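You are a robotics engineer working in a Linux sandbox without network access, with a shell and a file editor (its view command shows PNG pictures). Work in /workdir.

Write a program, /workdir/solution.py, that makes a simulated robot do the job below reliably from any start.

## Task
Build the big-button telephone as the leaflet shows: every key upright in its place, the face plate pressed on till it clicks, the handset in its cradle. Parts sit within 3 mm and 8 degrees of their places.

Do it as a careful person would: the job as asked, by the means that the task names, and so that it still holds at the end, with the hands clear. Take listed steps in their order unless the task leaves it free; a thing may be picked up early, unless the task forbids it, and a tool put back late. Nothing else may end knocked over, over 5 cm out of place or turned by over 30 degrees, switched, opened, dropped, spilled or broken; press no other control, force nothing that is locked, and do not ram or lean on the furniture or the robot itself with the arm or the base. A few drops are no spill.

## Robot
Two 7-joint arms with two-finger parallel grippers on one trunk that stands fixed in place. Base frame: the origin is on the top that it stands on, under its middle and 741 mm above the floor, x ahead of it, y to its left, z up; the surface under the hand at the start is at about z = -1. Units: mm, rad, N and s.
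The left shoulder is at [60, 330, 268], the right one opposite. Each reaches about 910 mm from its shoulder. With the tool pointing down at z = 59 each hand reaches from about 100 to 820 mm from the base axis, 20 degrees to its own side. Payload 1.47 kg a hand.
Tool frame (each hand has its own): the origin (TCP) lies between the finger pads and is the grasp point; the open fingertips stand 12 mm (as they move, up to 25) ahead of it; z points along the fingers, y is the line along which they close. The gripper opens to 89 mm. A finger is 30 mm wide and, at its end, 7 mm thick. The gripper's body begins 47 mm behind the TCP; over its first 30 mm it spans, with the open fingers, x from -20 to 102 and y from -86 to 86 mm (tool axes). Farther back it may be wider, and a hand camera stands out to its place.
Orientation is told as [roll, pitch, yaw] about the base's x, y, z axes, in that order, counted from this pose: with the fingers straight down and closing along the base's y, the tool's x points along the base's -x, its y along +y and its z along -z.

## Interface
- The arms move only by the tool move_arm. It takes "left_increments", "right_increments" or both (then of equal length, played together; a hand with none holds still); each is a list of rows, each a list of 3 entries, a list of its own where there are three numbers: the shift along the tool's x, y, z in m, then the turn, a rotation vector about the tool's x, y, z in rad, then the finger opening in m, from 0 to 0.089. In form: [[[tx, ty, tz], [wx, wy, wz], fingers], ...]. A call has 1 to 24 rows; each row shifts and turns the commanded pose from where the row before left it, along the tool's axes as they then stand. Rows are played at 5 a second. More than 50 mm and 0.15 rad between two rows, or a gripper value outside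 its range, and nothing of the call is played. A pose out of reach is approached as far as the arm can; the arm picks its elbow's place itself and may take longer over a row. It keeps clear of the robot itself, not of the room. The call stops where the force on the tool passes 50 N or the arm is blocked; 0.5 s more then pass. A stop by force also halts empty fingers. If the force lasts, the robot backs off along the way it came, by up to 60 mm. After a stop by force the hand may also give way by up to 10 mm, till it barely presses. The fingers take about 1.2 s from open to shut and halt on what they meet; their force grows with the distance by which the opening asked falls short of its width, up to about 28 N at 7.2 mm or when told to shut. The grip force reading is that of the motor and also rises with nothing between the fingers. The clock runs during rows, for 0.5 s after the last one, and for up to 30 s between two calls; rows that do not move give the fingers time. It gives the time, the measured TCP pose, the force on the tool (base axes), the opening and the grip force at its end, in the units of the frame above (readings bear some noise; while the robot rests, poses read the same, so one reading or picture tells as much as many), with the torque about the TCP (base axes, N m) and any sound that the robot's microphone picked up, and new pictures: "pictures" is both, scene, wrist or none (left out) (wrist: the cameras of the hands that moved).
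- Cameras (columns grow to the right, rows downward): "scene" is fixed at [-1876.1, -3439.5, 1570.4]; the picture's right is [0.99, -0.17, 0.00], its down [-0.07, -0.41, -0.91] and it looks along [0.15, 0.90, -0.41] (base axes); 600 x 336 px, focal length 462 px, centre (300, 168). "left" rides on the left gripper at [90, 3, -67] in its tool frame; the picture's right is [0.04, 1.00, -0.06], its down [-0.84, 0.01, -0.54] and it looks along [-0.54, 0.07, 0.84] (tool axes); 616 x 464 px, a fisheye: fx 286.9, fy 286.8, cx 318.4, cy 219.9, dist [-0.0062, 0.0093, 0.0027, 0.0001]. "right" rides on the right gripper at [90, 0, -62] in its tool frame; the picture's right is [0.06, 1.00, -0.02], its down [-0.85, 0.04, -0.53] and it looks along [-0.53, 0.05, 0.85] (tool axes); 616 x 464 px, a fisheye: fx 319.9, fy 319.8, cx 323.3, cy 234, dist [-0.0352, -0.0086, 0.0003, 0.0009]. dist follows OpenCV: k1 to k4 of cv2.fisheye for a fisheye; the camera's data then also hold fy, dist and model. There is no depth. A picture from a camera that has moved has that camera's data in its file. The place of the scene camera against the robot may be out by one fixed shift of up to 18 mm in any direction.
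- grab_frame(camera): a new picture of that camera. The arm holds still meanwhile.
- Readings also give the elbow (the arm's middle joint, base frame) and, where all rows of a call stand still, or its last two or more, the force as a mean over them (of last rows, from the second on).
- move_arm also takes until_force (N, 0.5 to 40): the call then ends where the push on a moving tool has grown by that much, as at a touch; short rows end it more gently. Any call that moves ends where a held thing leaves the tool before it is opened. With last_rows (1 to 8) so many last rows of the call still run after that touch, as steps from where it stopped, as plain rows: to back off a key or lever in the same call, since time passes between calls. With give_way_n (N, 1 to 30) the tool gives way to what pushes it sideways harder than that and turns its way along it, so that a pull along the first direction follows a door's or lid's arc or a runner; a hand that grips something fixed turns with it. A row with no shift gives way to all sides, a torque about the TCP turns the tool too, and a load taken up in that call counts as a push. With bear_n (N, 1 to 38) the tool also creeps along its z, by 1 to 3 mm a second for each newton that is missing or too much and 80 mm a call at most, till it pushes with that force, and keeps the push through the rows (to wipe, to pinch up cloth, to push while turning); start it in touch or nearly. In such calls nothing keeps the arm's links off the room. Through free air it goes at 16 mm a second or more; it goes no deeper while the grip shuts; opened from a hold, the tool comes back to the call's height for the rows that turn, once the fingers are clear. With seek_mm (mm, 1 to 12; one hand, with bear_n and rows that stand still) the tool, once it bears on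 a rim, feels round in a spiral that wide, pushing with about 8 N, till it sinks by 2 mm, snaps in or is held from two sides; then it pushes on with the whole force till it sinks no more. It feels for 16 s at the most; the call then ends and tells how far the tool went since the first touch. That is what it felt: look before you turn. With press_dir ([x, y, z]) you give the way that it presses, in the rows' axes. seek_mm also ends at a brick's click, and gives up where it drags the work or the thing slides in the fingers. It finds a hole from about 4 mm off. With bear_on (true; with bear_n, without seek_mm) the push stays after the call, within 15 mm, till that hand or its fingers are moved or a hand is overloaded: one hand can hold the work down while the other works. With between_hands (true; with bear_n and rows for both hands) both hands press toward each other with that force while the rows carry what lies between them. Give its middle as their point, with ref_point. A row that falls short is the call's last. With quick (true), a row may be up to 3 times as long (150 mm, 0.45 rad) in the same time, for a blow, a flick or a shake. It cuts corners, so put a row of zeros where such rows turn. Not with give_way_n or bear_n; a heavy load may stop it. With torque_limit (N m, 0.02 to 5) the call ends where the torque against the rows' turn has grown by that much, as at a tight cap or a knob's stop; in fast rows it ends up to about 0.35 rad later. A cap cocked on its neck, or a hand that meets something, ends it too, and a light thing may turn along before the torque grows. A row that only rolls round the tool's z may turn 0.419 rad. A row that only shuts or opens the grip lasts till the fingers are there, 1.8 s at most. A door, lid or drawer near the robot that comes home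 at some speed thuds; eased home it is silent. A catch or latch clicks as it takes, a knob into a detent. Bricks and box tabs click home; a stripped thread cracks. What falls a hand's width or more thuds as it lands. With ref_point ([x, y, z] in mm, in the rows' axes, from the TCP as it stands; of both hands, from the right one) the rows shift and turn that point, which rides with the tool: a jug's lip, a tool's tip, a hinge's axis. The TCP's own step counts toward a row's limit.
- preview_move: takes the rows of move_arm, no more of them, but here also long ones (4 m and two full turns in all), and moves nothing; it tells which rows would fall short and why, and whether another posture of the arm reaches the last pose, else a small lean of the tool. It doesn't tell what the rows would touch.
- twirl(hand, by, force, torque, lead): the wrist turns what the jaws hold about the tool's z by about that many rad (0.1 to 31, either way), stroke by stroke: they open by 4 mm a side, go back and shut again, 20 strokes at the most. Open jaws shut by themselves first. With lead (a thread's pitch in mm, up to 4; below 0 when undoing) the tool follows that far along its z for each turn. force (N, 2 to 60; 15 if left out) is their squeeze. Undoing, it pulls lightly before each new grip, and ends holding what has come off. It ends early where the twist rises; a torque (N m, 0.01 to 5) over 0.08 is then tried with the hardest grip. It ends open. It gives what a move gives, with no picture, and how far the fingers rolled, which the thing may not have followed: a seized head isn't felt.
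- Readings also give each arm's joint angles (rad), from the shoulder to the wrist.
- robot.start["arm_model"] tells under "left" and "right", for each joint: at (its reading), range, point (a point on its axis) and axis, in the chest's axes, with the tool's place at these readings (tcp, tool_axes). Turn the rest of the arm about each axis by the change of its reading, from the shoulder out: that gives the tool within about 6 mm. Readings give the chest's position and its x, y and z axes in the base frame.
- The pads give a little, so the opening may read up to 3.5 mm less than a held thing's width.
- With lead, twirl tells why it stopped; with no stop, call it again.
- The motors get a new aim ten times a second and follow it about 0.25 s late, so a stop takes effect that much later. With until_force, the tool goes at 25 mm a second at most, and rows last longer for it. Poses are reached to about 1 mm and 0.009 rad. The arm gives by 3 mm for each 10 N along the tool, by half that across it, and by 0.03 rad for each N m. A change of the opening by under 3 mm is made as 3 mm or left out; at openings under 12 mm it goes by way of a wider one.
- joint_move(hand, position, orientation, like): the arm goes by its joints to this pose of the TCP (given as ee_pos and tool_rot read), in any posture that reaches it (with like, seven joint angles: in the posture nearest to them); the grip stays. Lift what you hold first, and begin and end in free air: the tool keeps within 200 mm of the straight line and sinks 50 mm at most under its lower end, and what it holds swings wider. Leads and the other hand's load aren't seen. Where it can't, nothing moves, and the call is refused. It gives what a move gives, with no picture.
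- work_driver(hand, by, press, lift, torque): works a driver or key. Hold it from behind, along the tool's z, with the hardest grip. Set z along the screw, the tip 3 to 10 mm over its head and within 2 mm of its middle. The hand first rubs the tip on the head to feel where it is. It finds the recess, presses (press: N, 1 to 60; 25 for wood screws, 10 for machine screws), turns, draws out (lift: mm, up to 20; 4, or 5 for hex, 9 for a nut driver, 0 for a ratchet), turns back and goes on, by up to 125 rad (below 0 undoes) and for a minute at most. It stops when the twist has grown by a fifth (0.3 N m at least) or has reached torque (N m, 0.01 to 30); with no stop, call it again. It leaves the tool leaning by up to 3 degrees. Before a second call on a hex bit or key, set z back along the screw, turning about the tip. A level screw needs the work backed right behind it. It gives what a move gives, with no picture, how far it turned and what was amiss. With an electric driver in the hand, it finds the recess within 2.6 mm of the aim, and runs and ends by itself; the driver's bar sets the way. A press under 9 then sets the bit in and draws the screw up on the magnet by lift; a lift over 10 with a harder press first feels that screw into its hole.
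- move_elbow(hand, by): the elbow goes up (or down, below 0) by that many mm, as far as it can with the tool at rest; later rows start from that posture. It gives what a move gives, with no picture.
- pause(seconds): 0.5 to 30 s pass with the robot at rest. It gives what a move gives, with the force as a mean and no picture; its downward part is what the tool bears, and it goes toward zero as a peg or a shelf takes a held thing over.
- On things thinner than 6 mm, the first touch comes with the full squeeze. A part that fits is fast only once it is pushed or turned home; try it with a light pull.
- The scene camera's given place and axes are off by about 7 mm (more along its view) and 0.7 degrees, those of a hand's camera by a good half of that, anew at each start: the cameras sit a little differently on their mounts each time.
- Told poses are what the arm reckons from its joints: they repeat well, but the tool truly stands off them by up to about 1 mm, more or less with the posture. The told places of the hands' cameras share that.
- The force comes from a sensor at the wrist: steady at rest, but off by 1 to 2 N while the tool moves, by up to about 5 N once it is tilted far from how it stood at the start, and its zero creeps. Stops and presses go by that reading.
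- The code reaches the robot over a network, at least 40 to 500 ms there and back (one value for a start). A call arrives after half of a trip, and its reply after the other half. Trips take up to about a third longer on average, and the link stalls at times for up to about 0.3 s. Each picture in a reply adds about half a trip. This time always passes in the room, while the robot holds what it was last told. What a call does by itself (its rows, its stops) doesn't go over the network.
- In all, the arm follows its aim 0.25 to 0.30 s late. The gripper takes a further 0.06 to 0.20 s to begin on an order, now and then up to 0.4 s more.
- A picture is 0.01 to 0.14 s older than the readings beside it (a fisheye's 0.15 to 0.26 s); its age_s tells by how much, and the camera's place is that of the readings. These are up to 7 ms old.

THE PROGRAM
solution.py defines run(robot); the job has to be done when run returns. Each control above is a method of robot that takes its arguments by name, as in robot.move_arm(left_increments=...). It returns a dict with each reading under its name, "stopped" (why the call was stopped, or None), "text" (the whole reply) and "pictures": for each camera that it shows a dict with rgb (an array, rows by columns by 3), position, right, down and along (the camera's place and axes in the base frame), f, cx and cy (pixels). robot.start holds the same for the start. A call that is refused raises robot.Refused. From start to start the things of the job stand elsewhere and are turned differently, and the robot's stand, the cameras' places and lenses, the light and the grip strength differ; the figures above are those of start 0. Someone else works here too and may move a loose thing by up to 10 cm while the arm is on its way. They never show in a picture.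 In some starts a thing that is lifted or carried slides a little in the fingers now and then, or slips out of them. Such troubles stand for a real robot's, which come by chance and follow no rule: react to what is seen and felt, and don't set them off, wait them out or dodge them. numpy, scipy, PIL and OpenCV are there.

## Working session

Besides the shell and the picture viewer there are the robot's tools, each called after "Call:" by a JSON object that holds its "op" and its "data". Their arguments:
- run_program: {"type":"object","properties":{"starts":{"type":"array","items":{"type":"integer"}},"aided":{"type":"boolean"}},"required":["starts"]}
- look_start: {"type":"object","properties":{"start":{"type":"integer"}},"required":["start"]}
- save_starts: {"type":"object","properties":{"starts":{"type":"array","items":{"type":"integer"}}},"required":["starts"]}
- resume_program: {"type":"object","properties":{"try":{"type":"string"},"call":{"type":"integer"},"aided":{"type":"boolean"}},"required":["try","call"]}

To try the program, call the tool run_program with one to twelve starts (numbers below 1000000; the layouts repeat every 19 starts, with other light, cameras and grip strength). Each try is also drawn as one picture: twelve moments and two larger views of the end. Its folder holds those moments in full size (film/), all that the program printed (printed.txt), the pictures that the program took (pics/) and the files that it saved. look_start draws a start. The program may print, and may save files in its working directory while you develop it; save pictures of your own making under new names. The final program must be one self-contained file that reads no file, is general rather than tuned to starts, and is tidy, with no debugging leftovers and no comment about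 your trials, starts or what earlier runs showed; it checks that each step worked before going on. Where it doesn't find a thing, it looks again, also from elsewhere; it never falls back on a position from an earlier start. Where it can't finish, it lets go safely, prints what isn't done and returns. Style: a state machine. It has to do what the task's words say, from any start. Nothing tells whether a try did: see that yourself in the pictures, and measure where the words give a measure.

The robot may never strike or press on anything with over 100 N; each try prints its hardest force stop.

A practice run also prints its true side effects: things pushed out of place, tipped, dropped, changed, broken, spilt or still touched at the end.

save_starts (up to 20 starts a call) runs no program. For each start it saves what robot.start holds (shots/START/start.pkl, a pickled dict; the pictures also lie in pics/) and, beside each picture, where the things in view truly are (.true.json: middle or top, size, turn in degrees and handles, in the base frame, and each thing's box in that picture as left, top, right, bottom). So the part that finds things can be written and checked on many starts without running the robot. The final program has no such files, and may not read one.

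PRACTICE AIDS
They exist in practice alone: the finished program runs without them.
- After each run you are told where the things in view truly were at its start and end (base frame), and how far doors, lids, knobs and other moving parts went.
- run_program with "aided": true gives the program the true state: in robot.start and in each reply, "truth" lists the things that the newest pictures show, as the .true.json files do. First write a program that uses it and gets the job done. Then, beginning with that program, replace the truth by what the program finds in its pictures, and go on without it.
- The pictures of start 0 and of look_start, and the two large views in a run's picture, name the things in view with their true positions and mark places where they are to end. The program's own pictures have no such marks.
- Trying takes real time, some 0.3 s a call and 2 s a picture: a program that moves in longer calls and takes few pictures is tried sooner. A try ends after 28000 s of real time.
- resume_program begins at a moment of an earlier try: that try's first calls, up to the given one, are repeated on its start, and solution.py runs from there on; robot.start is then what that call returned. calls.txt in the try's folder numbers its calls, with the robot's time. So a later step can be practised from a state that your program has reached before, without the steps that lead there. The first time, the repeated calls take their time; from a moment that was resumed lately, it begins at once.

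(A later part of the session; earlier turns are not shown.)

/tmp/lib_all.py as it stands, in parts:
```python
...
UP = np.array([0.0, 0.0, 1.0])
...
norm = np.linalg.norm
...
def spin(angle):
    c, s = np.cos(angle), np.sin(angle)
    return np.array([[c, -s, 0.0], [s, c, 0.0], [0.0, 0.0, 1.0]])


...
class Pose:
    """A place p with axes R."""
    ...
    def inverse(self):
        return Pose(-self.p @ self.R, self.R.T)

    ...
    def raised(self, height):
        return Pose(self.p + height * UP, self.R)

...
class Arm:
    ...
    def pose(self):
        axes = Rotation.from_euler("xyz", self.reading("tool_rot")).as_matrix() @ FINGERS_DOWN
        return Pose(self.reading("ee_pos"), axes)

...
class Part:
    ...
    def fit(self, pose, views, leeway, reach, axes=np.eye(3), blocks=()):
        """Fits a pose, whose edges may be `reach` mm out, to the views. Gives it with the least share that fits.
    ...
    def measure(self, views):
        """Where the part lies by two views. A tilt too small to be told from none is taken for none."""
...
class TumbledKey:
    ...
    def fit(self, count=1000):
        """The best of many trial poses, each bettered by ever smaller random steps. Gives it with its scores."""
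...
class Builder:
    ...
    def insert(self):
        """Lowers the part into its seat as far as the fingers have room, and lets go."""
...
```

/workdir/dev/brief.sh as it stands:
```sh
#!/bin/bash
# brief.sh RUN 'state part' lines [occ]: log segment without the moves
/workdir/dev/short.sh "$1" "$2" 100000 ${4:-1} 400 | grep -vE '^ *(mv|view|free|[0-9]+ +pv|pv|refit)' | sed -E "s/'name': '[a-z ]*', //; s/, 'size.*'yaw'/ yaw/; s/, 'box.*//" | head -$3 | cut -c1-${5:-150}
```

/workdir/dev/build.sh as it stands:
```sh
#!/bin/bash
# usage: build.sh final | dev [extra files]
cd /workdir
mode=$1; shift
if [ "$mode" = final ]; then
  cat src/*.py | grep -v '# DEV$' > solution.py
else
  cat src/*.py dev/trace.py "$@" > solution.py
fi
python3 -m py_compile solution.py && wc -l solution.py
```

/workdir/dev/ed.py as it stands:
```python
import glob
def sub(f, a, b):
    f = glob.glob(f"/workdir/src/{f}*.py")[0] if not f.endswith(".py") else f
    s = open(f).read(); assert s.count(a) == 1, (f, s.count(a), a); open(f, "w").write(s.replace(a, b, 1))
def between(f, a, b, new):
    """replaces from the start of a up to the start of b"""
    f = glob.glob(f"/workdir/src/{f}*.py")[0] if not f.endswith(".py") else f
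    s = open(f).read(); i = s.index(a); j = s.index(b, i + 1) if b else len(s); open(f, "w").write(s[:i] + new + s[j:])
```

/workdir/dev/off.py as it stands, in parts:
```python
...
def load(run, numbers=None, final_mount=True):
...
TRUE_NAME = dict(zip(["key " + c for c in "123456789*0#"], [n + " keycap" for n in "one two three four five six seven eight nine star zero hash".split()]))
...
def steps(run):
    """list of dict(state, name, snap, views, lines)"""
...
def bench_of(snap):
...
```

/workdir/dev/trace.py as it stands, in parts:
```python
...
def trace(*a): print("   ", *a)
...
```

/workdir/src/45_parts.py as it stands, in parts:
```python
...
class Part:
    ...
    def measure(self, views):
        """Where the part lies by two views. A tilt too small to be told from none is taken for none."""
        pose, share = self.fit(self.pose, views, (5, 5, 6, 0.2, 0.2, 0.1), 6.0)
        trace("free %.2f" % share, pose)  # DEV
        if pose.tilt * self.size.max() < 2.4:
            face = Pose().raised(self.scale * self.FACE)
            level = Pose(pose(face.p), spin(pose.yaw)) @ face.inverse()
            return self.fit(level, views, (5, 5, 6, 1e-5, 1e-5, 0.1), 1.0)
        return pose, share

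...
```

```bash
cd /workdir && export OMP_NUM_THREADS=1 OPENBLAS_NUM_THREADS=1 && ls runs | tr '\n' ' ' && cat > dev/t_meas.py <<'E'
import sys; sys.path.insert(0, "/workdir/dev")
import off; from off import *
off.trace = lambda *a: None
N = 0
for d in sorted(sum((glob.glob("/workdir/runs/" + g) for g in sys.argv[1].split(",")), [])):
    run = os.path.basename(d)
    if not os.path.exists(d + "/states.txt"): continue
    V = load(run); S = steps(run)
    for st in S:
        if not st["views"] or st["state"] != "pick": continue
        B, p = bench_of(st["snap"]); n = st["views"][0]; N += 1
        if p.pose.tilt < 0.06: continue
        views = [V[n - 1], V[n]]
        a, sa = p.fit(p.pose, views, (5, 5, 6, 0.2, 0.2, 0.1), 6.0)
        face = Pose().raised(p.scale * p.FACE); level = Pose(p.pose(face.p), spin(p.pose.yaw)) @ face.inverse()
        b, sb = p.fit(level, views, (5, 5, 6, 0.2, 0.2, 0.1), 6.0)
        c, sc = p.fit(a, views, (5, 5, 6, 0.2, 0.2, 0.1), 3.0)
        m, sm = p.measure(views)
        t = (V[n].truth or {}).get(TRUE_NAME[p.name])
        if abs(sa - sb) > .04 or abs(a.tilt - b.tilt) > .04 or sc > sa + .05:
            print(run[:3], run[9:], "%-7s" % p.name[:7], "start %4.1f | own %.2f %4.1f | level %.2f %4.1f | again %.2f %4.1f | measure %.2f %4.1f" % (np.degrees(p.pose.tilt), sa, np.degrees(a.tilt), sb, np.degrees(b.tilt), sc, np.degrees(c.tilt), sm, np.degrees(m.tilt)), "true", t and t["tilt"])
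print(N)
E
python3 dev/t_meas.py '028*,036*'
```

```text
002_start1 003_start5 004_start5 006_start5 007_start5 008_start13 008_start7 009_start13 010_start13 011_start13 012_start18 012_start2 012_start5 013_start15 013_start17 013_start4 013_start6 013_start8 013_start9 014_start0 014_start1 014_start10 014_start11 014_start12 014_start14 014_start16 014_start17 014_start3 014_start6 014_start7 014_start8 015_start17 016_start19 016_start22 016_start25 016_start29 016_start30 016_start31 016_start35 016_start36 017_start25 018_start29 018_start31 018_start7 019_start29 019_start7 020_start25 020_start29 020_start36 020_start5 020_start7 021_start25 021_start36 021_start5 022_start25 023_start25 024_start25 025_start25 026_start25 026_start29 026_start35 026_start36 026_start5 026_start7 028_start119 028_start120 028_start126 028_start130 028_start131 028_start132 029_start190 029_start191 029_start192 029_start193 029_start194 029_start197 030_start46 030_start47 030_start48 030_start49 030_start51 030_start52 031_start46 031_start47 031_start48 031_start49 031_start51 031_start53 032_start53 033_start51 034_start53 035_start46 036_start236 036_start237 036_start238 036_start239 036_start241 036_start242 036_start243 028 126 key 1   start 26.4 | own 0.90 28.5 | level 0.81 26.3 | again 0.91 28.9 | measure 0.90 28.5 true None
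028 126 key 9   start 26.1 | own 1.00 26.1 | level 0.89 25.3 | again 1.00 26.1 | measure 1.00 26.1 true None
028 131 key 2   start  7.7 | own 0.70  5.5 | level 0.80  0.8 | again 0.78  1.4 | measure 0.70  5.5 true None
036 238 key 4   start  4.1 | own 0.79  3.1 | level 0.85  3.0 | again 0.85  3.1 | measure 0.79  0.0 true None
036 238 key 5   start  7.8 | own 0.75  3.9 | level 0.81  1.0 | again 0.76  3.7 | measure 0.78  0.0 true None
036 238 key 8   start 16.0 | own 0.68 10.9 | level 0.73  1.5 | again 0.78  2.2 | measure 0.68 10.9 true None
036 238 key 9   start  6.0 | own 0.73  3.0 | level 0.79  0.2 | again 0.79  1.1 | measure 0.79  0.0 true None
036 239 key 5   start 21.3 | own 0.98 20.5 | level 0.78 17.7 | again 0.98 20.4 | measure 0.98 20.5 true None
036 242 key 9   start 16.2 | own 0.63 12.9 | level 0.48  3.9 | again 0.74  1.5 | measure 0.63 12.9 true None
036 243 key 4   start 25.6 | own 0.96 25.2 | level 0.85 23.1 | again 0.96 25.2 | measure 0.96 25.2 true None
036 243 key 9   start 26.2 | own 0.89 25.3 | level 0.79 24.7 | again 0.89 25.2 | measure 0.89 25.3 true None
230
```

```bash
cd /workdir && export OMP_NUM_THREADS=1 OPENBLAS_NUM_THREADS=1 && cat > dev/t_meas2.py <<'E'
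import sys; sys.path.insert(0, "/workdir/dev")
import off; from off import *
off.trace = lambda *a: None
def measure(self, views, reaches):
    pose = self.pose
    for reach in reaches:
        pose, share = self.fit(pose, views, (5, 5, 6, 0.2, 0.2, 0.1), reach)
    if pose.tilt * self.size.max() < 2.4:
        face = Pose().raised(self.scale * self.FACE)
        level = Pose(pose(face.p), spin(pose.yaw)) @ face.inverse()
        return self.fit(level, views, (5, 5, 6, 1e-5, 1e-5, 0.1), 1.0)
    return pose, share
rows = []
for d in sorted(sum((glob.glob("/workdir/runs/" + g) for g in sys.argv[1].split(",")), [])):
    run = os.path.basename(d)
    if not os.path.exists(d + "/states.txt"): continue
    V = load(run); S = steps(run)
    for st in S:
        if not st["views"] or st["state"] != "pick": continue
        B, p = bench_of(st["snap"]); n = st["views"][0]
        if n - 1 not in V: continue
        views = [V[n - 1], V[n]]
        R = [measure(p, views, r) for r in ((6.,), (6., 3.), (6., 3., 3.))]
        t = (V[n].truth or {}).get(TRUE_NAME[p.name])
        err = [q(p.size * UP / 2) - t["centre"] for q, _ in R] if t else [np.full(3, np.nan)] * 3
        rows.append((type(p).__name__, [s for _, s in R], err))
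        if max(norm(q.p - R[0][0].p) for q, _ in R) > 1.2 or max(abs(q.tilt - R[0][0].tilt) for q, _ in R) > .05 or R[0][1] < .55:
            print(run[:3], run[9:], "%-7s" % p.name[:7], *["| %.2f t%4.1f %s" % (s, np.degrees(q.tilt), (q.p - R[0][0].p).round(1) if not t else e.round(1)) for (q, s), e in zip(R, err)], t and t["tilt"])
for k in sorted({r[0] for r in rows}):
    s = np.array([r[1] for r in rows if r[0] == k]); e = np.array([r[2] for r in rows if r[0] == k and r[1][0] > .55])
    print(k, len(s), s.mean(0), np.nanstd(e, 0).round(2).tolist() if np.isfinite(e).any() else "")
E
(python3 dev/t_meas2.py '028*,036*' > /tmp/m1.txt 2>&1 &) ; python3 dev/t_meas2.py '016*' > /tmp/m2.txt 2>&1; sleep 45; cat /tmp/m1.txt /tmp/m2.txt
```

```text
016 22 key *   | 0.72 t 6.1 [ 0.2 -0.1  0.7] | 0.73 t 0.0 [0.4 0.2 0.5] | 0.75 t 0.0 [0.4 0.2 0.5] 0
016 25 key 4   | 0.07 t 0.0 [ 39.7 -85.5   0.5] | 0.07 t 0.0 [ 39.7 -85.5   0.5] | 0.07 t 0.0 [ 39.7 -85.5   0.5] 0
016 30 key 7   | 0.05 t 0.0 [-49.3 -77.9   1.6] | 0.05 t 0.0 [-49.3 -77.9   1.6] | 0.04 t 0.0 [-49.3 -77.9   1.6] 0
Board 8 [0.9  0.9  0.91] [[0.51, 0.37, 0.47], [0.51, 0.37, 0.47], [0.51, 0.37, 0.47]]
Display 8 [0.92 0.92 0.92] [[0.66, 0.55, 0.58], [0.66, 0.55, 0.58], [0.66, 0.55, 0.58]]
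Handset 6 [0.97 0.97 0.97] [[0.12, 0.24, 0.41], [0.11, 0.29, 0.38], [0.11, 0.29, 0.38]]
Key 93 [0.89 0.89 0.89] [[0.58, 0.48, 0.74], [0.58, 0.48, 0.74], [0.58, 0.48, 0.74]]
Plate 6 [0.88 0.88 0.88] [[0.37, 0.42, 0.52], [0.37, 0.41, 0.51], [0.36, 0.41, 0.51]]
Speaker 8 [0.98 0.98 0.98] [[0.26, 0.3, 0.29], [0.26, 0.3, 0.29], [0.26, 0.3, 0.29]]
```

```bash
sleep 20; cat /tmp/m1.txt
```

```text
028 131 key 2   | 0.70 t 5.5 [0. 0. 0.] | 0.80 t 0.0 [0.8 0.8 0.4] | 0.80 t 0.0 [0.8 0.8 0.4] None
036 238 key 8   | 0.68 t10.9 [0. 0. 0.] | 0.75 t 0.0 [-0.9  2.5  1.1] | 0.75 t 0.0 [-0.9  2.5  1.1] None
036 241 key *   | 0.00 t 0.0 [0. 0. 0.] | 0.00 t 0.0 [0. 0. 0.] | 0.00 t 0.0 [0. 0. 0.] None
036 242 key 9   | 0.63 t12.9 [0. 0. 0.] | 0.82 t 0.0 [1.1 3.  1.2] | 0.82 t 0.0 [1.1 3.  1.2] None
Board 13 [0.91 0.91 0.91] 
Display 13 [0.92 0.91 0.91] 
Handset 13 [0.94 0.94 0.94] 
Key 165 [0.92 0.92 0.92] 
Plate 13 [0.9 0.9 0.9] 
Speaker 13 [0.96 0.96 0.96] 
```

```bash
cd /workdir && export OMP_NUM_THREADS=1 OPENBLAS_NUM_THREADS=1 && PYTHONPATH=dev python3 - <<'E'
from ed import *
sub("45",'''        pose, share = self.fit(self.pose, views, (5, 5, 6, 0.2, 0.2, 0.1), 6.0)
        trace("free''','''        pose = self.pose
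        for reach in (6.0, 3.0):
            pose, share = self.fit(pose, views, (5, 5, 6, 0.2, 0.2, 0.1), reach)
        trace("free''')
E
dev/build.sh dev; df -h /workdir | tail -1
```

```text
2182 solution.py
/dev/vda        252G  7.6G   74G  10% /
```

Call:
{"op": "run_program", "data": {"starts": [5001,5013,5027,5042,5055,5069,5083,5098]}}

```text
start 5001: the program ran to its end; ended at 883 s after 534 calls; force stops 1, the hardest at 62 N; side effects: none; picture: runs/037_start5001/film.png
truly, at the start (base frame, mm): telephone circuit board middle [444.0, -197.0, 12.0], turned -58.0 degrees; display module middle [465.0, -376.0, 9.0], turned 78.0 degrees; speaker capsule middle [486.0, 251.0, 6.0], turned 65.0 degrees; one keycap middle [228.0, -87.0, 7.0], turned 80.0 degrees; two keycap middle [249.0, -360.0, 7.0], turned -23.0 degrees; three keycap middle [409.0, -104.0, 7.0], turned 43.0 degrees; four keycap middle [410.0, -402.0, 7.0], turned 168.0 degrees; five keycap middle [195.0, -301.0, 7.0], turned 67.0 degrees; six keycap middle [343.0, -185.0, 7.0], turned 171.0 degrees; seven keycap middle [493.0, -61.0, 7.0], turned -179.0 degrees; eight keycap middle [202.0, -251.0, 7.0], turned 2.0 degrees; nine keycap middle [309.0, -304.0, 7.0], turned -78.0 degrees; star keycap middle [204.0, -367.0, 7.0], turned 17.0 degrees; zero keycap middle [78.0, -173.0, 0.0], turned -171.0 degrees; hash keycap middle [311.0, -178.0, 7.0], turned -100.0 degrees; cordless handset middle [370.0, 361.0, 20.0], turned 76.0 degrees
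truly, at the end (base frame, mm): telephone circuit board middle [396.0, -3.0, 15.0], turned -97.0 degrees; display module middle [396.0, -3.0, 20.0], turned 83.0 degrees; speaker capsule middle [357.0, 100.0, 26.0], turned 28.0 degrees; one keycap middle [352.0, 33.0, 28.0], turned -97.0 degrees; two keycap middle [348.0, 2.0, 29.0], turned -97.0 degrees; three keycap middle [344.0, -28.0, 28.0], turned -97.0 degrees; four keycap middle [328.0, 36.0, 29.0], turned -98.0 degrees; five keycap middle [324.0, 5.0, 28.0], turned -97.0 degrees; six keycap middle [321.0, -25.0, 28.0], turned -97.0 degrees; seven keycap middle [304.0, 39.0, 28.0], turned -97.0 degrees; eight keycap middle [300.0, 8.0, 28.0], turned -97.0 degrees; nine keycap middle [297.0, -22.0, 28.0], turned -98.0 degrees; star keycap middle [280.0, 42.0, 28.0], turned -97.0 degrees; zero keycap middle [276.0, 11.0, 28.0], turned -97.0 degrees; hash keycap middle [272.0, -19.0, 28.0], turned -97.0 degrees; cordless handset middle [356.0, 100.0, 33.0], turned 83.0 degrees

start 5013: the program ran to its end; ended at 918 s after 528 calls; force stops 0; side effects: none; picture: runs/037_start5013/film.png
truly, at the start (base frame, mm): telephone circuit board middle [456.0, -189.0, 18.0], turned 68.0 degrees; display module middle [494.0, -320.0, 15.0], turned 146.0 degrees; speaker capsule middle [511.0, 298.0, 11.0], turned 57.0 degrees; one keycap middle [448.0, 51.0, 13.0], turned 87.0 degrees; two keycap middle [473.0, 119.0, 13.0], turned -178.0 degrees; three keycap middle [348.0, -107.0, 13.0], turned 106.0 degrees; four keycap middle [203.0, -366.0, 13.0], turned 4.0 degrees; five keycap middle [378.0, -231.0, 13.0], turned 164.0 degrees; six keycap middle [246.0, -387.0, 13.0], turned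 71.0 degrees; seven keycap middle [488.0, -55.0, 13.0], turned -17.0 degrees; eight keycap middle [438.0, -402.0, 13.0], turned -176.0 degrees; nine keycap middle [223.0, -243.0, 13.0], turned -98.0 degrees; star keycap middle [185.0, -206.0, 13.0], turned 7.0 degrees; zero keycap middle [222.0, -97.0, 13.0], turned -6.0 degrees; hash keycap middle [188.0, -316.0, 13.0], turned -161.0 degrees; cordless handset middle [367.0, 386.0, 26.0], turned 85.0 degrees
truly, at the end (base frame, mm): display module middle [367.0, 10.0, 26.0], turned -92.0 degrees; speaker capsule middle [314.0, 114.0, 33.0], turned 28.0 degrees; one keycap middle [316.0, 44.0, 35.0], turned -92.0 degrees; two keycap middle [315.0, 12.0, 35.0], turned -92.0 degrees; three keycap middle [314.0, -20.0, 35.0], turned -91.0 degrees; four keycap middle [291.0, 44.0, 35.0], turned -92.0 degrees; five keycap middle [290.0, 12.0, 35.0], turned -92.0 degrees; six keycap middle [289.0, -20.0, 35.0], turned -92.0 degrees; seven keycap middle [265.0, 45.0, 35.0], turned -92.0 degrees; eight keycap middle [265.0, 13.0, 35.0], turned -92.0 degrees; nine keycap middle [264.0, -19.0, 35.0], turned -92.0 degrees; star keycap middle [240.0, 45.0, 35.0], turned -92.0 degrees; zero keycap middle [239.0, 13.0, 35.0], turned -92.0 degrees; hash keycap middle [238.0, -18.0, 35.0], turned -92.0 degrees; cordless handset middle [313.0, 114.0, 40.0], turned 89.0 degrees; face plate middle [311.0, 12.0, 36.0], turned -92.0 degrees

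start 5027: the program ran to its end; ended at 904 s after 519 calls; force stops 0; side effects: none; picture: runs/037_start5027/film.png
truly, at the start (base frame, mm): telephone circuit board middle [437.0, -189.0, 11.0], turned -98.0 degrees; display module middle [356.0, -283.0, 8.0], turned 164.0 degrees; speaker capsule middle [481.0, 294.0, 5.0], turned -105.0 degrees; one keycap middle [268.0, -378.0, 7.0], turned 56.0 degrees; two keycap middle [195.0, -192.0, 7.0], turned 66.0 degrees; three keycap middle [273.0, -105.0, 7.0], turned 53.0 degrees; four keycap middle [478.0, 16.0, 7.0], turned -140.0 degrees; five keycap middle [505.0, -262.0, 4.0], turned -141.0 degrees; six keycap middle [284.0, -153.0, 7.0], turned 129.0 degrees; seven keycap middle [397.0, -390.0, 7.0], turned 113.0 degrees; eight keycap middle [258.0, -245.0, 7.0], turned -60.0 degrees; nine keycap middle [329.0, -182.0, 7.0], turned 151.0 degrees; star keycap middle [476.0, -45.0, 7.0], turned -73.0 degrees; zero keycap middle [192.0, -393.0, 7.0], turned 120.0 degrees; hash keycap middle [184.0, -318.0, 7.0], turned -135.0 degrees; cordless handset middle [317.0, 374.0, 20.0], turned -77.0 degrees
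truly, at the end (base frame, mm): telephone circuit board middle [363.0, 13.0, 14.0], turned -91.0 degrees; display module middle [363.0, 13.0, 20.0], turned -91.0 degrees; speaker capsule middle [310.0, 113.0, 26.0], turned -136.0 degrees; one keycap middle [314.0, 45.0, 28.0], turned -91.0 degrees; two keycap middle [313.0, 13.0, 28.0], turned -91.0 degrees; three keycap middle [313.0, -19.0, 28.0], turned -91.0 degrees; four keycap middle [289.0, 44.0, 28.0], turned -91.0 degrees; five keycap middle [289.0, 14.0, 28.0], turned -91.0 degrees; six keycap middle [288.0, -18.0, 28.0], turned -90.0 degrees; seven keycap middle [264.0, 45.0, 28.0], turned -91.0 degrees; eight keycap middle [264.0, 13.0, 28.0], turned -90.0 degrees; nine keycap middle [264.0, -18.0, 28.0], turned -91.0 degrees; star keycap middle [240.0, 45.0, 28.0], turned -91.0 degrees; zero keycap middle [239.0, 13.0, 28.0], turned -91.0 degrees; hash keycap middle [239.0, -18.0, 28.0], turned -91.0 degrees; cordless handset middle [310.0, 114.0, 33.0], turned -91.0 degrees

start 5042: the program ran to its end; ended at 1007 s after 441 calls; force stops 0; side effects: none; picture: runs/037_start5042/film.png
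truly, at the start (base frame, mm): telephone circuit board middle [464.0, -160.0, 11.0], turned 88.0 degrees; display module middle [483.0, -361.0, 8.0], turned -13.0 degrees; speaker capsule middle [422.0, 248.0, 5.0], turned -113.0 degrees; one keycap middle [244.0, -308.0, 6.0], turned 125.0 degrees; two keycap middle [349.0, -284.0, 6.0], turned -12.0 degrees; three keycap middle [197.0, -105.0, 6.0], turned 81.0 degrees; four keycap middle [260.0, -250.0, 6.0], turned -70.0 degrees; five keycap middle [446.0, -19.0, 6.0], turned -179.0 degrees; six keycap middle [321.0, -379.0, 6.0], turned 48.0 degrees; seven keycap middle [394.0, -80.0, 6.0], turned 22.0 degrees; eight keycap middle [352.0, -79.0, 6.0], turned -177.0 degrees; nine keycap middle [227.0, -199.0, 6.0], turned 3.0 degrees; star keycap middle [447.0, 70.0, 6.0], turned 67.0 degrees; zero keycap middle [265.0, -371.0, 6.0], turned -124.0 degrees; hash keycap middle [409.0, -320.0, 6.0], turned -62.0 degrees; cordless handset middle [380.0, 406.0, 19.0], turned -89.0 degrees
truly, at the end (base frame, mm): telephone circuit board middle [365.0, 68.0, 20.0], turned -79.0 degrees; display module middle [365.0, 68.0, 26.0], turned 101.0 degrees; speaker capsule middle [291.0, 157.0, 27.0], turned -113.0 degrees; one keycap middle [308.0, 90.0, 33.0], turned -79.0 degrees; two keycap middle [314.0, 59.0, 35.0], turned -79.0 degrees; three keycap middle [320.0, 28.0, 37.0], turned -77.0 degrees; four keycap middle [260.0, -201.0, 6.0], turned -69.0 degrees; five keycap middle [442.0, 33.0, 6.0], turned -178.0 degrees; six keycap middle [324.0, -330.0, 6.0], turned 50.0 degrees; seven keycap middle [391.0, -29.0, 6.0], turned 23.0 degrees; eight keycap middle [349.0, -29.0, 6.0], turned -176.0 degrees;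 nine keycap middle [226.0, -151.0, 6.0], turned 4.0 degrees; star keycap middle [441.0, 122.0, 6.0], turned 68.0 degrees; zero keycap middle [268.0, -322.0, 6.0], turned -124.0 degrees; hash keycap middle [410.0, -269.0, 6.0], turned -60.0 degrees; cordless handset middle [368.0, 457.0, 19.0], turned -88.0 degrees

start 5055: the program ran to its end; ended at 902 s after 512 calls; force stops 0; side effects: none; picture: runs/037_start5055/film.png
truly, at the start (base frame, mm): telephone circuit board middle [462.0, -174.0, 17.0], turned 93.0 degrees; display module middle [411.0, -297.0, 15.0], turned -170.0 degrees; speaker capsule middle [536.0, 251.0, 11.0], turned -141.0 degrees; one keycap middle [179.0, -285.0, 13.0], turned 88.0 degrees; two keycap middle [478.0, -359.0, 13.0], turned 76.0 degrees; three keycap middle [265.0, -285.0, 13.0], turned 43.0 degrees; four keycap middle [310.0, -238.0, 13.0], turned -42.0 degrees; five keycap middle [361.0, -391.0, 13.0], turned -122.0 degrees; six keycap middle [454.0, -90.0, 13.0], turned -59.0 degrees; seven keycap middle [102.0, -174.0, 5.0], turned 29.0 degrees; eight keycap middle [302.0, -163.0, 13.0], turned 122.0 degrees; nine keycap middle [203.0, -105.0, 13.0], turned 85.0 degrees; star keycap middle [217.0, -380.0, 13.0], turned -125.0 degrees; zero keycap middle [406.0, -202.0, 13.0], turned 133.0 degrees; hash keycap middle [479.0, 149.0, 13.0], turned 11.0 degrees; cordless handset middle [442.0, 359.0, 26.0], turned -94.0 degrees
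truly, at the end (base frame, mm): display module middle [392.0, -14.0, 26.0], turned -97.0 degrees; speaker capsule middle [350.0, 89.0, 32.0], turned -178.0 degrees; one keycap middle [347.0, 22.0, 34.0], turned -97.0 degrees; two keycap middle [342.0, -8.0, 34.0], turned -97.0 degrees; three keycap middle [339.0, -39.0, 34.0], turned -98.0 degrees; four keycap middle [323.0, 25.0, 34.0], turned -97.0 degrees; five keycap middle [319.0, -5.0, 34.0], turned -97.0 degrees; six keycap middle [315.0, -35.0, 34.0], turned -97.0 degrees; seven keycap middle [299.0, 28.0, 34.0], turned -97.0 degrees; eight keycap middle [295.0, -3.0, 34.0], turned -97.0 degrees; nine keycap middle [291.0, -33.0, 34.0], turned -97.0 degrees; star keycap middle [275.0, 31.0, 34.0], turned -97.0 degrees; zero keycap middle [271.0, 0.0, 34.0], turned -97.0 degrees; hash keycap middle [267.0, -30.0, 34.0], turned -97.0 degrees; cordless handset middle [351.0, 90.0, 39.0], turned -97.0 degrees; face plate middle [339.0, -8.0, 35.0], turned -97.0 degrees

start 5069: the program ran to its end; ended at 829 s after 510 calls; force stops 0; side effects: none; picture: runs/037_start5069/film.png
truly, at the start (base frame, mm): telephone circuit board middle [467.0, -31.0, 10.0], turned 82.0 degrees; display module middle [384.0, -201.0, 7.0], turned -10.0 degrees; speaker capsule middle [458.0, 444.0, 4.0], turned 44.0 degrees; one keycap middle [272.0, -152.0, 5.0], turned -17.0 degrees; two keycap middle [349.0, -23.0, 5.0], turned -157.0 degrees; three keycap middle [449.0, 102.0, 5.0], turned 175.0 degrees; four keycap middle [170.0, -74.0, 1.0], turned -109.0 degrees; five keycap middle [240.0, -214.0, 5.0], turned 104.0 degrees; six keycap middle [400.0, -148.0, 5.0], turned -94.0 degrees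; seven keycap middle [167.0, -217.0, -3.0], turned 69.0 degrees; eight keycap middle [411.0, -2.0, 5.0], turned 0.0 degrees; nine keycap middle [173.0, 79.0, 1.0], turned -107.0 degrees; star keycap middle [398.0, 38.0, 5.0], turned -49.0 degrees; zero keycap middle [67.0, -124.0, -3.0], turned -18.0 degrees; hash keycap middle [322.0, -232.0, 5.0], turned -38.0 degrees; cordless handset middle [426.0, 530.0, 18.0], turned 105.0 degrees
truly, at the end (base frame, mm): telephone circuit board middle [375.0, 166.0, 13.0], turned -91.0 degrees; display module middle [375.0, 166.0, 18.0], turned 89.0 degrees; speaker capsule middle [322.0, 267.0, 25.0], turned 10.0 degrees; one keycap middle [325.0, 198.0, 27.0], turned -91.0 degrees; two keycap middle [325.0, 167.0, 27.0], turned -91.0 degrees; three keycap middle [324.0, 136.0, 27.0], turned -90.0 degrees; four keycap middle [301.0, 199.0, 27.0], turned -91.0 degrees; five keycap middle [300.0, 167.0, 27.0], turned -91.0 degrees; six keycap middle [300.0, 135.0, 27.0], turned -91.0 degrees; seven keycap middle [276.0, 199.0, 27.0], turned -91.0 degrees; eight keycap middle [275.0, 167.0, 27.0], turned -91.0 degrees; nine keycap middle [275.0, 136.0, 27.0], turned -91.0 degrees; star keycap middle [251.0, 200.0, 27.0], turned -91.0 degrees; zero keycap middle [250.0, 168.0, 27.0], turned -91.0 degrees; hash keycap middle [250.0, 136.0, 27.0], turned -91.0 degrees; cordless handset middle [322.0, 268.0, 32.0], turned 89.0 degrees

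start 5083: the program ran to its end; ended at 912 s after 531 calls; force stops 0; side effects: none; picture: runs/037_start5083/film.png
truly, at the start (base frame, mm): telephone circuit board middle [487.0, -116.0, 13.0], turned 96.0 degrees; display module middle [353.0, -270.0, 10.0], turned -47.0 degrees; speaker capsule middle [502.0, 353.0, 7.0], turned -45.0 degrees; one keycap middle [336.0, -335.0, 9.0], turned -144.0 degrees; two keycap middle [506.0, 32.0, 9.0], turned 71.0 degrees; three keycap middle [376.0, -131.0, 9.0], turned 5.0 degrees; four keycap middle [266.0, -119.0, 9.0], turned -176.0 degrees; five keycap middle [552.0, -250.0, 1.0], turned -175.0 degrees; six keycap middle [269.0, -159.0, 9.0], turned -103.0 degrees; seven keycap middle [292.0, -335.0, 9.0], turned 151.0 degrees; eight keycap middle [478.0, 91.0, 9.0], turned 16.0 degrees; nine keycap middle [292.0, -79.0, 9.0], turned 146.0 degrees; star keycap middle [362.0, -66.0, 9.0], turned 95.0 degrees; zero keycap middle [198.0, -125.0, 6.0], turned -147.0 degrees; hash keycap middle [241.0, -289.0, 9.0], turned -42.0 degrees; cordless handset middle [414.0, 438.0, 22.0], turned -92.0 degrees
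truly, at the end (base frame, mm): telephone circuit board middle [397.0, 78.0, 16.0], turned -89.0 degrees; display module middle [397.0, 78.0, 22.0], turned -89.0 degrees; speaker capsule middle [340.0, 179.0, 28.0], turned -75.0 degrees; one keycap middle [345.0, 109.0, 31.0], turned -89.0 degrees; two keycap middle [345.0, 78.0, 31.0], turned -89.0 degrees; three keycap middle [346.0, 46.0, 31.0], turned -89.0 degrees; four keycap middle [320.0, 109.0, 31.0], turned -89.0 degrees; five keycap middle [320.0, 78.0, 31.0], turned -89.0 degrees; six keycap middle [321.0, 46.0, 31.0], turned -89.0 degrees; seven keycap middle [295.0, 109.0, 31.0], turned -89.0 degrees; eight keycap middle [295.0, 77.0, 31.0], turned -90.0 degrees; nine keycap middle [295.0, 45.0, 31.0], turned -89.0 degrees; star keycap middle [270.0, 109.0, 31.0], turned -89.0 degrees; zero keycap middle [270.0, 76.0, 31.0], turned -89.0 degrees; hash keycap middle [271.0, 44.0, 31.0], turned -89.0 degrees; cordless handset middle [340.0, 178.0, 35.0], turned -89.0 degrees

start 5098: the program ran to its end; ended at 927 s after 517 calls; force stops 0; side effects: none; picture: runs/037_start5098/film.png
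truly, at the start (base frame, mm): telephone circuit board middle [484.0, -220.0, 10.0], turned -141.0 degrees; display module middle [376.0, -427.0, 7.0], turned -103.0 degrees; speaker capsule middle [433.0, 262.0, 4.0], turned -108.0 degrees; one keycap middle [331.0, -169.0, 5.0], turned 71.0 degrees; two keycap middle [456.0, 95.0, 5.0], turned 52.0 degrees; three keycap middle [226.0, -317.0, 5.0], turned -153.0 degrees; four keycap middle [199.0, -258.0, -2.0], turned 42.0 degrees; five keycap middle [443.0, -408.0, 5.0], turned 137.0 degrees; six keycap middle [335.0, -231.0, 5.0], turned 55.0 degrees; seven keycap middle [299.0, -425.0, 5.0], turned 79.0 degrees; eight keycap middle [518.0, -425.0, 5.0], turned 128.0 degrees; nine keycap middle [273.0, -224.0, 5.0], turned -146.0 degrees; star keycap middle [223.0, -129.0, 5.0], turned 32.0 degrees; zero keycap middle [389.0, -144.0, 5.0], turned 132.0 degrees; hash keycap middle [136.0, -272.0, -2.0], turned -99.0 degrees; cordless handset middle [314.0, 410.0, 16.0], turned -117.0 degrees
truly, at the end (base frame, mm): display module middle [386.0, -23.0, 19.0], turned -86.0 degrees; speaker capsule middle [324.0, 72.0, 25.0], turned -113.0 degrees; one keycap middle [333.0, 5.0, 27.0], turned -86.0 degrees; two keycap middle [335.0, -27.0, 27.0], turned -86.0 degrees; three keycap middle [338.0, -58.0, 27.0], turned -86.0 degrees; four keycap middle [309.0, 2.0, 27.0], turned -85.0 degrees; five keycap middle [311.0, -28.0, 27.0], turned -86.0 degrees; six keycap middle [314.0, -60.0, 27.0], turned -86.0 degrees; seven keycap middle [284.0, 1.0, 27.0], turned -86.0 degrees; eight keycap middle [287.0, -30.0, 27.0], turned -86.0 degrees; nine keycap middle [289.0, -61.0, 27.0], turned -86.0 degrees; star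 keycap middle [260.0, -1.0, 27.0], turned -86.0 degrees; zero keycap middle [262.0, -32.0, 27.0], turned -86.0 degrees; hash keycap middle [265.0, -64.0, 27.0], turned -86.0 degrees; cordless handset middle [323.0, 72.0, 32.0], turned 94.0 degrees; face plate middle [332.0, -27.0, 28.0], turned -86.0 degrees
```

```bash
cd /workdir && export OMP_NUM_THREADS=1 OPENBLAS_NUM_THREADS=1 && python3 dev/summ.py '037*'; cat dev/short.sh; dev/brief.sh 037_start5042 "check key 3" 60 1 170 | head -50
```

```text
== 037_start5001 withdraw  t878.9 cpu 80 real 1529 | felt 0.6 0.1 | cal 0.93 0.88 0.77 | previews 0 | seeks 5 8 #  | aside
    ! key 5, press: it is not home 
== 037_start5013 withdraw  t915.0 cpu 89 real 1565 | felt 0.3 0.3 | cal 0.93 0.94 0.81 | previews 0 | seeks 3 #  | aside 4
    odd: circ hold 0.80 [ 0.6 -0.3  2.1] 3
== 037_start5027 withdraw  t901.0 cpu 85 real 1537 | felt 0.6 0.6 | cal 0.94 0.92 0.81 | previews 0 | seeks 0  | aside 0
    odd: circ check 0.44
== 037_start5042 withdraw key 3 t1002.3 cpu 205 real 1517 | felt 0.9 0.2 | cal 0.94 0.96 0.74 | previews 0 | seeks 2 3  | aside
    ! key 3, press: it is not home 
    ! key 3, regroup: stopped in row 8 (left hand): the held thing left the tool; the commanded pose is now the measured one 
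    ! key 3, pick: it is caught in the housing x6
    ! key 3, pick: the fingers met something x7
    heard thud
    NOT DONE
== 037_start5055 withdraw  t899.1 cpu 82 real 1368 | felt 0.1 0.8 | cal 0.89 0.92 0.83 | previews 0 | seeks  | aside
== 037_start5069 withdraw  t826.2 cpu 74 real 1340 | felt 0.9 0.0 | cal 0.94 0.94 0.79 | previews 0 | seeks 1 3 5 6  | aside
    odd: 3 hold 0.93 [ 0.3 -0.1  2.2] 0; 0 hold 0.90 [ 0.2 -0.2  2.7] -0; hand hold 0.93 [-0.1 -0.1  5.8] -0
== 037_start5083 withdraw  t909.4 cpu 79 real 1521 | felt 0.2 1.1 | cal 0.93 0.93 0.78 | previews 0 | seeks 1 5 8 *  | aside
    ! key 1, align: stopped in row 5 (right hand): the held thing left the tool; the commanded pose is now the measured one 
    ! handset, align: stopped in row 6 (left hand): the held thing left the tool; the commanded pose is now the measured one 
== 037_start5098 withdraw  t923.1 cpu 81 real 1533 | felt -0.0 0.8 | cal 0.93 0.94 0.73 | previews 6 | seeks  | aside #
    odd: circ check 0.44
#!/bin/bash
# short.sh RUN 'state part' lines [occ]: compact log segment
awk -v pat="## $2 t" -v n=$3 -v occ=${4:-1} 'index($0,pat)==1{c++} c>=occ{print}' /workdir/runs/$1/log.txt | sed -E 's/ +/ /g; s/ e \[[^]]*\]//; s/preview (.)[a-z]* hand would fall short: row [0-9, ]*\(row ([0-9]+): ([^;]*);.*/pv \1 row \2 \3/; s/ cpu .*//' | uniq -c | sed -E 's/^ *1 //' | head -$3 | cut -c1-${5:-170}
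```

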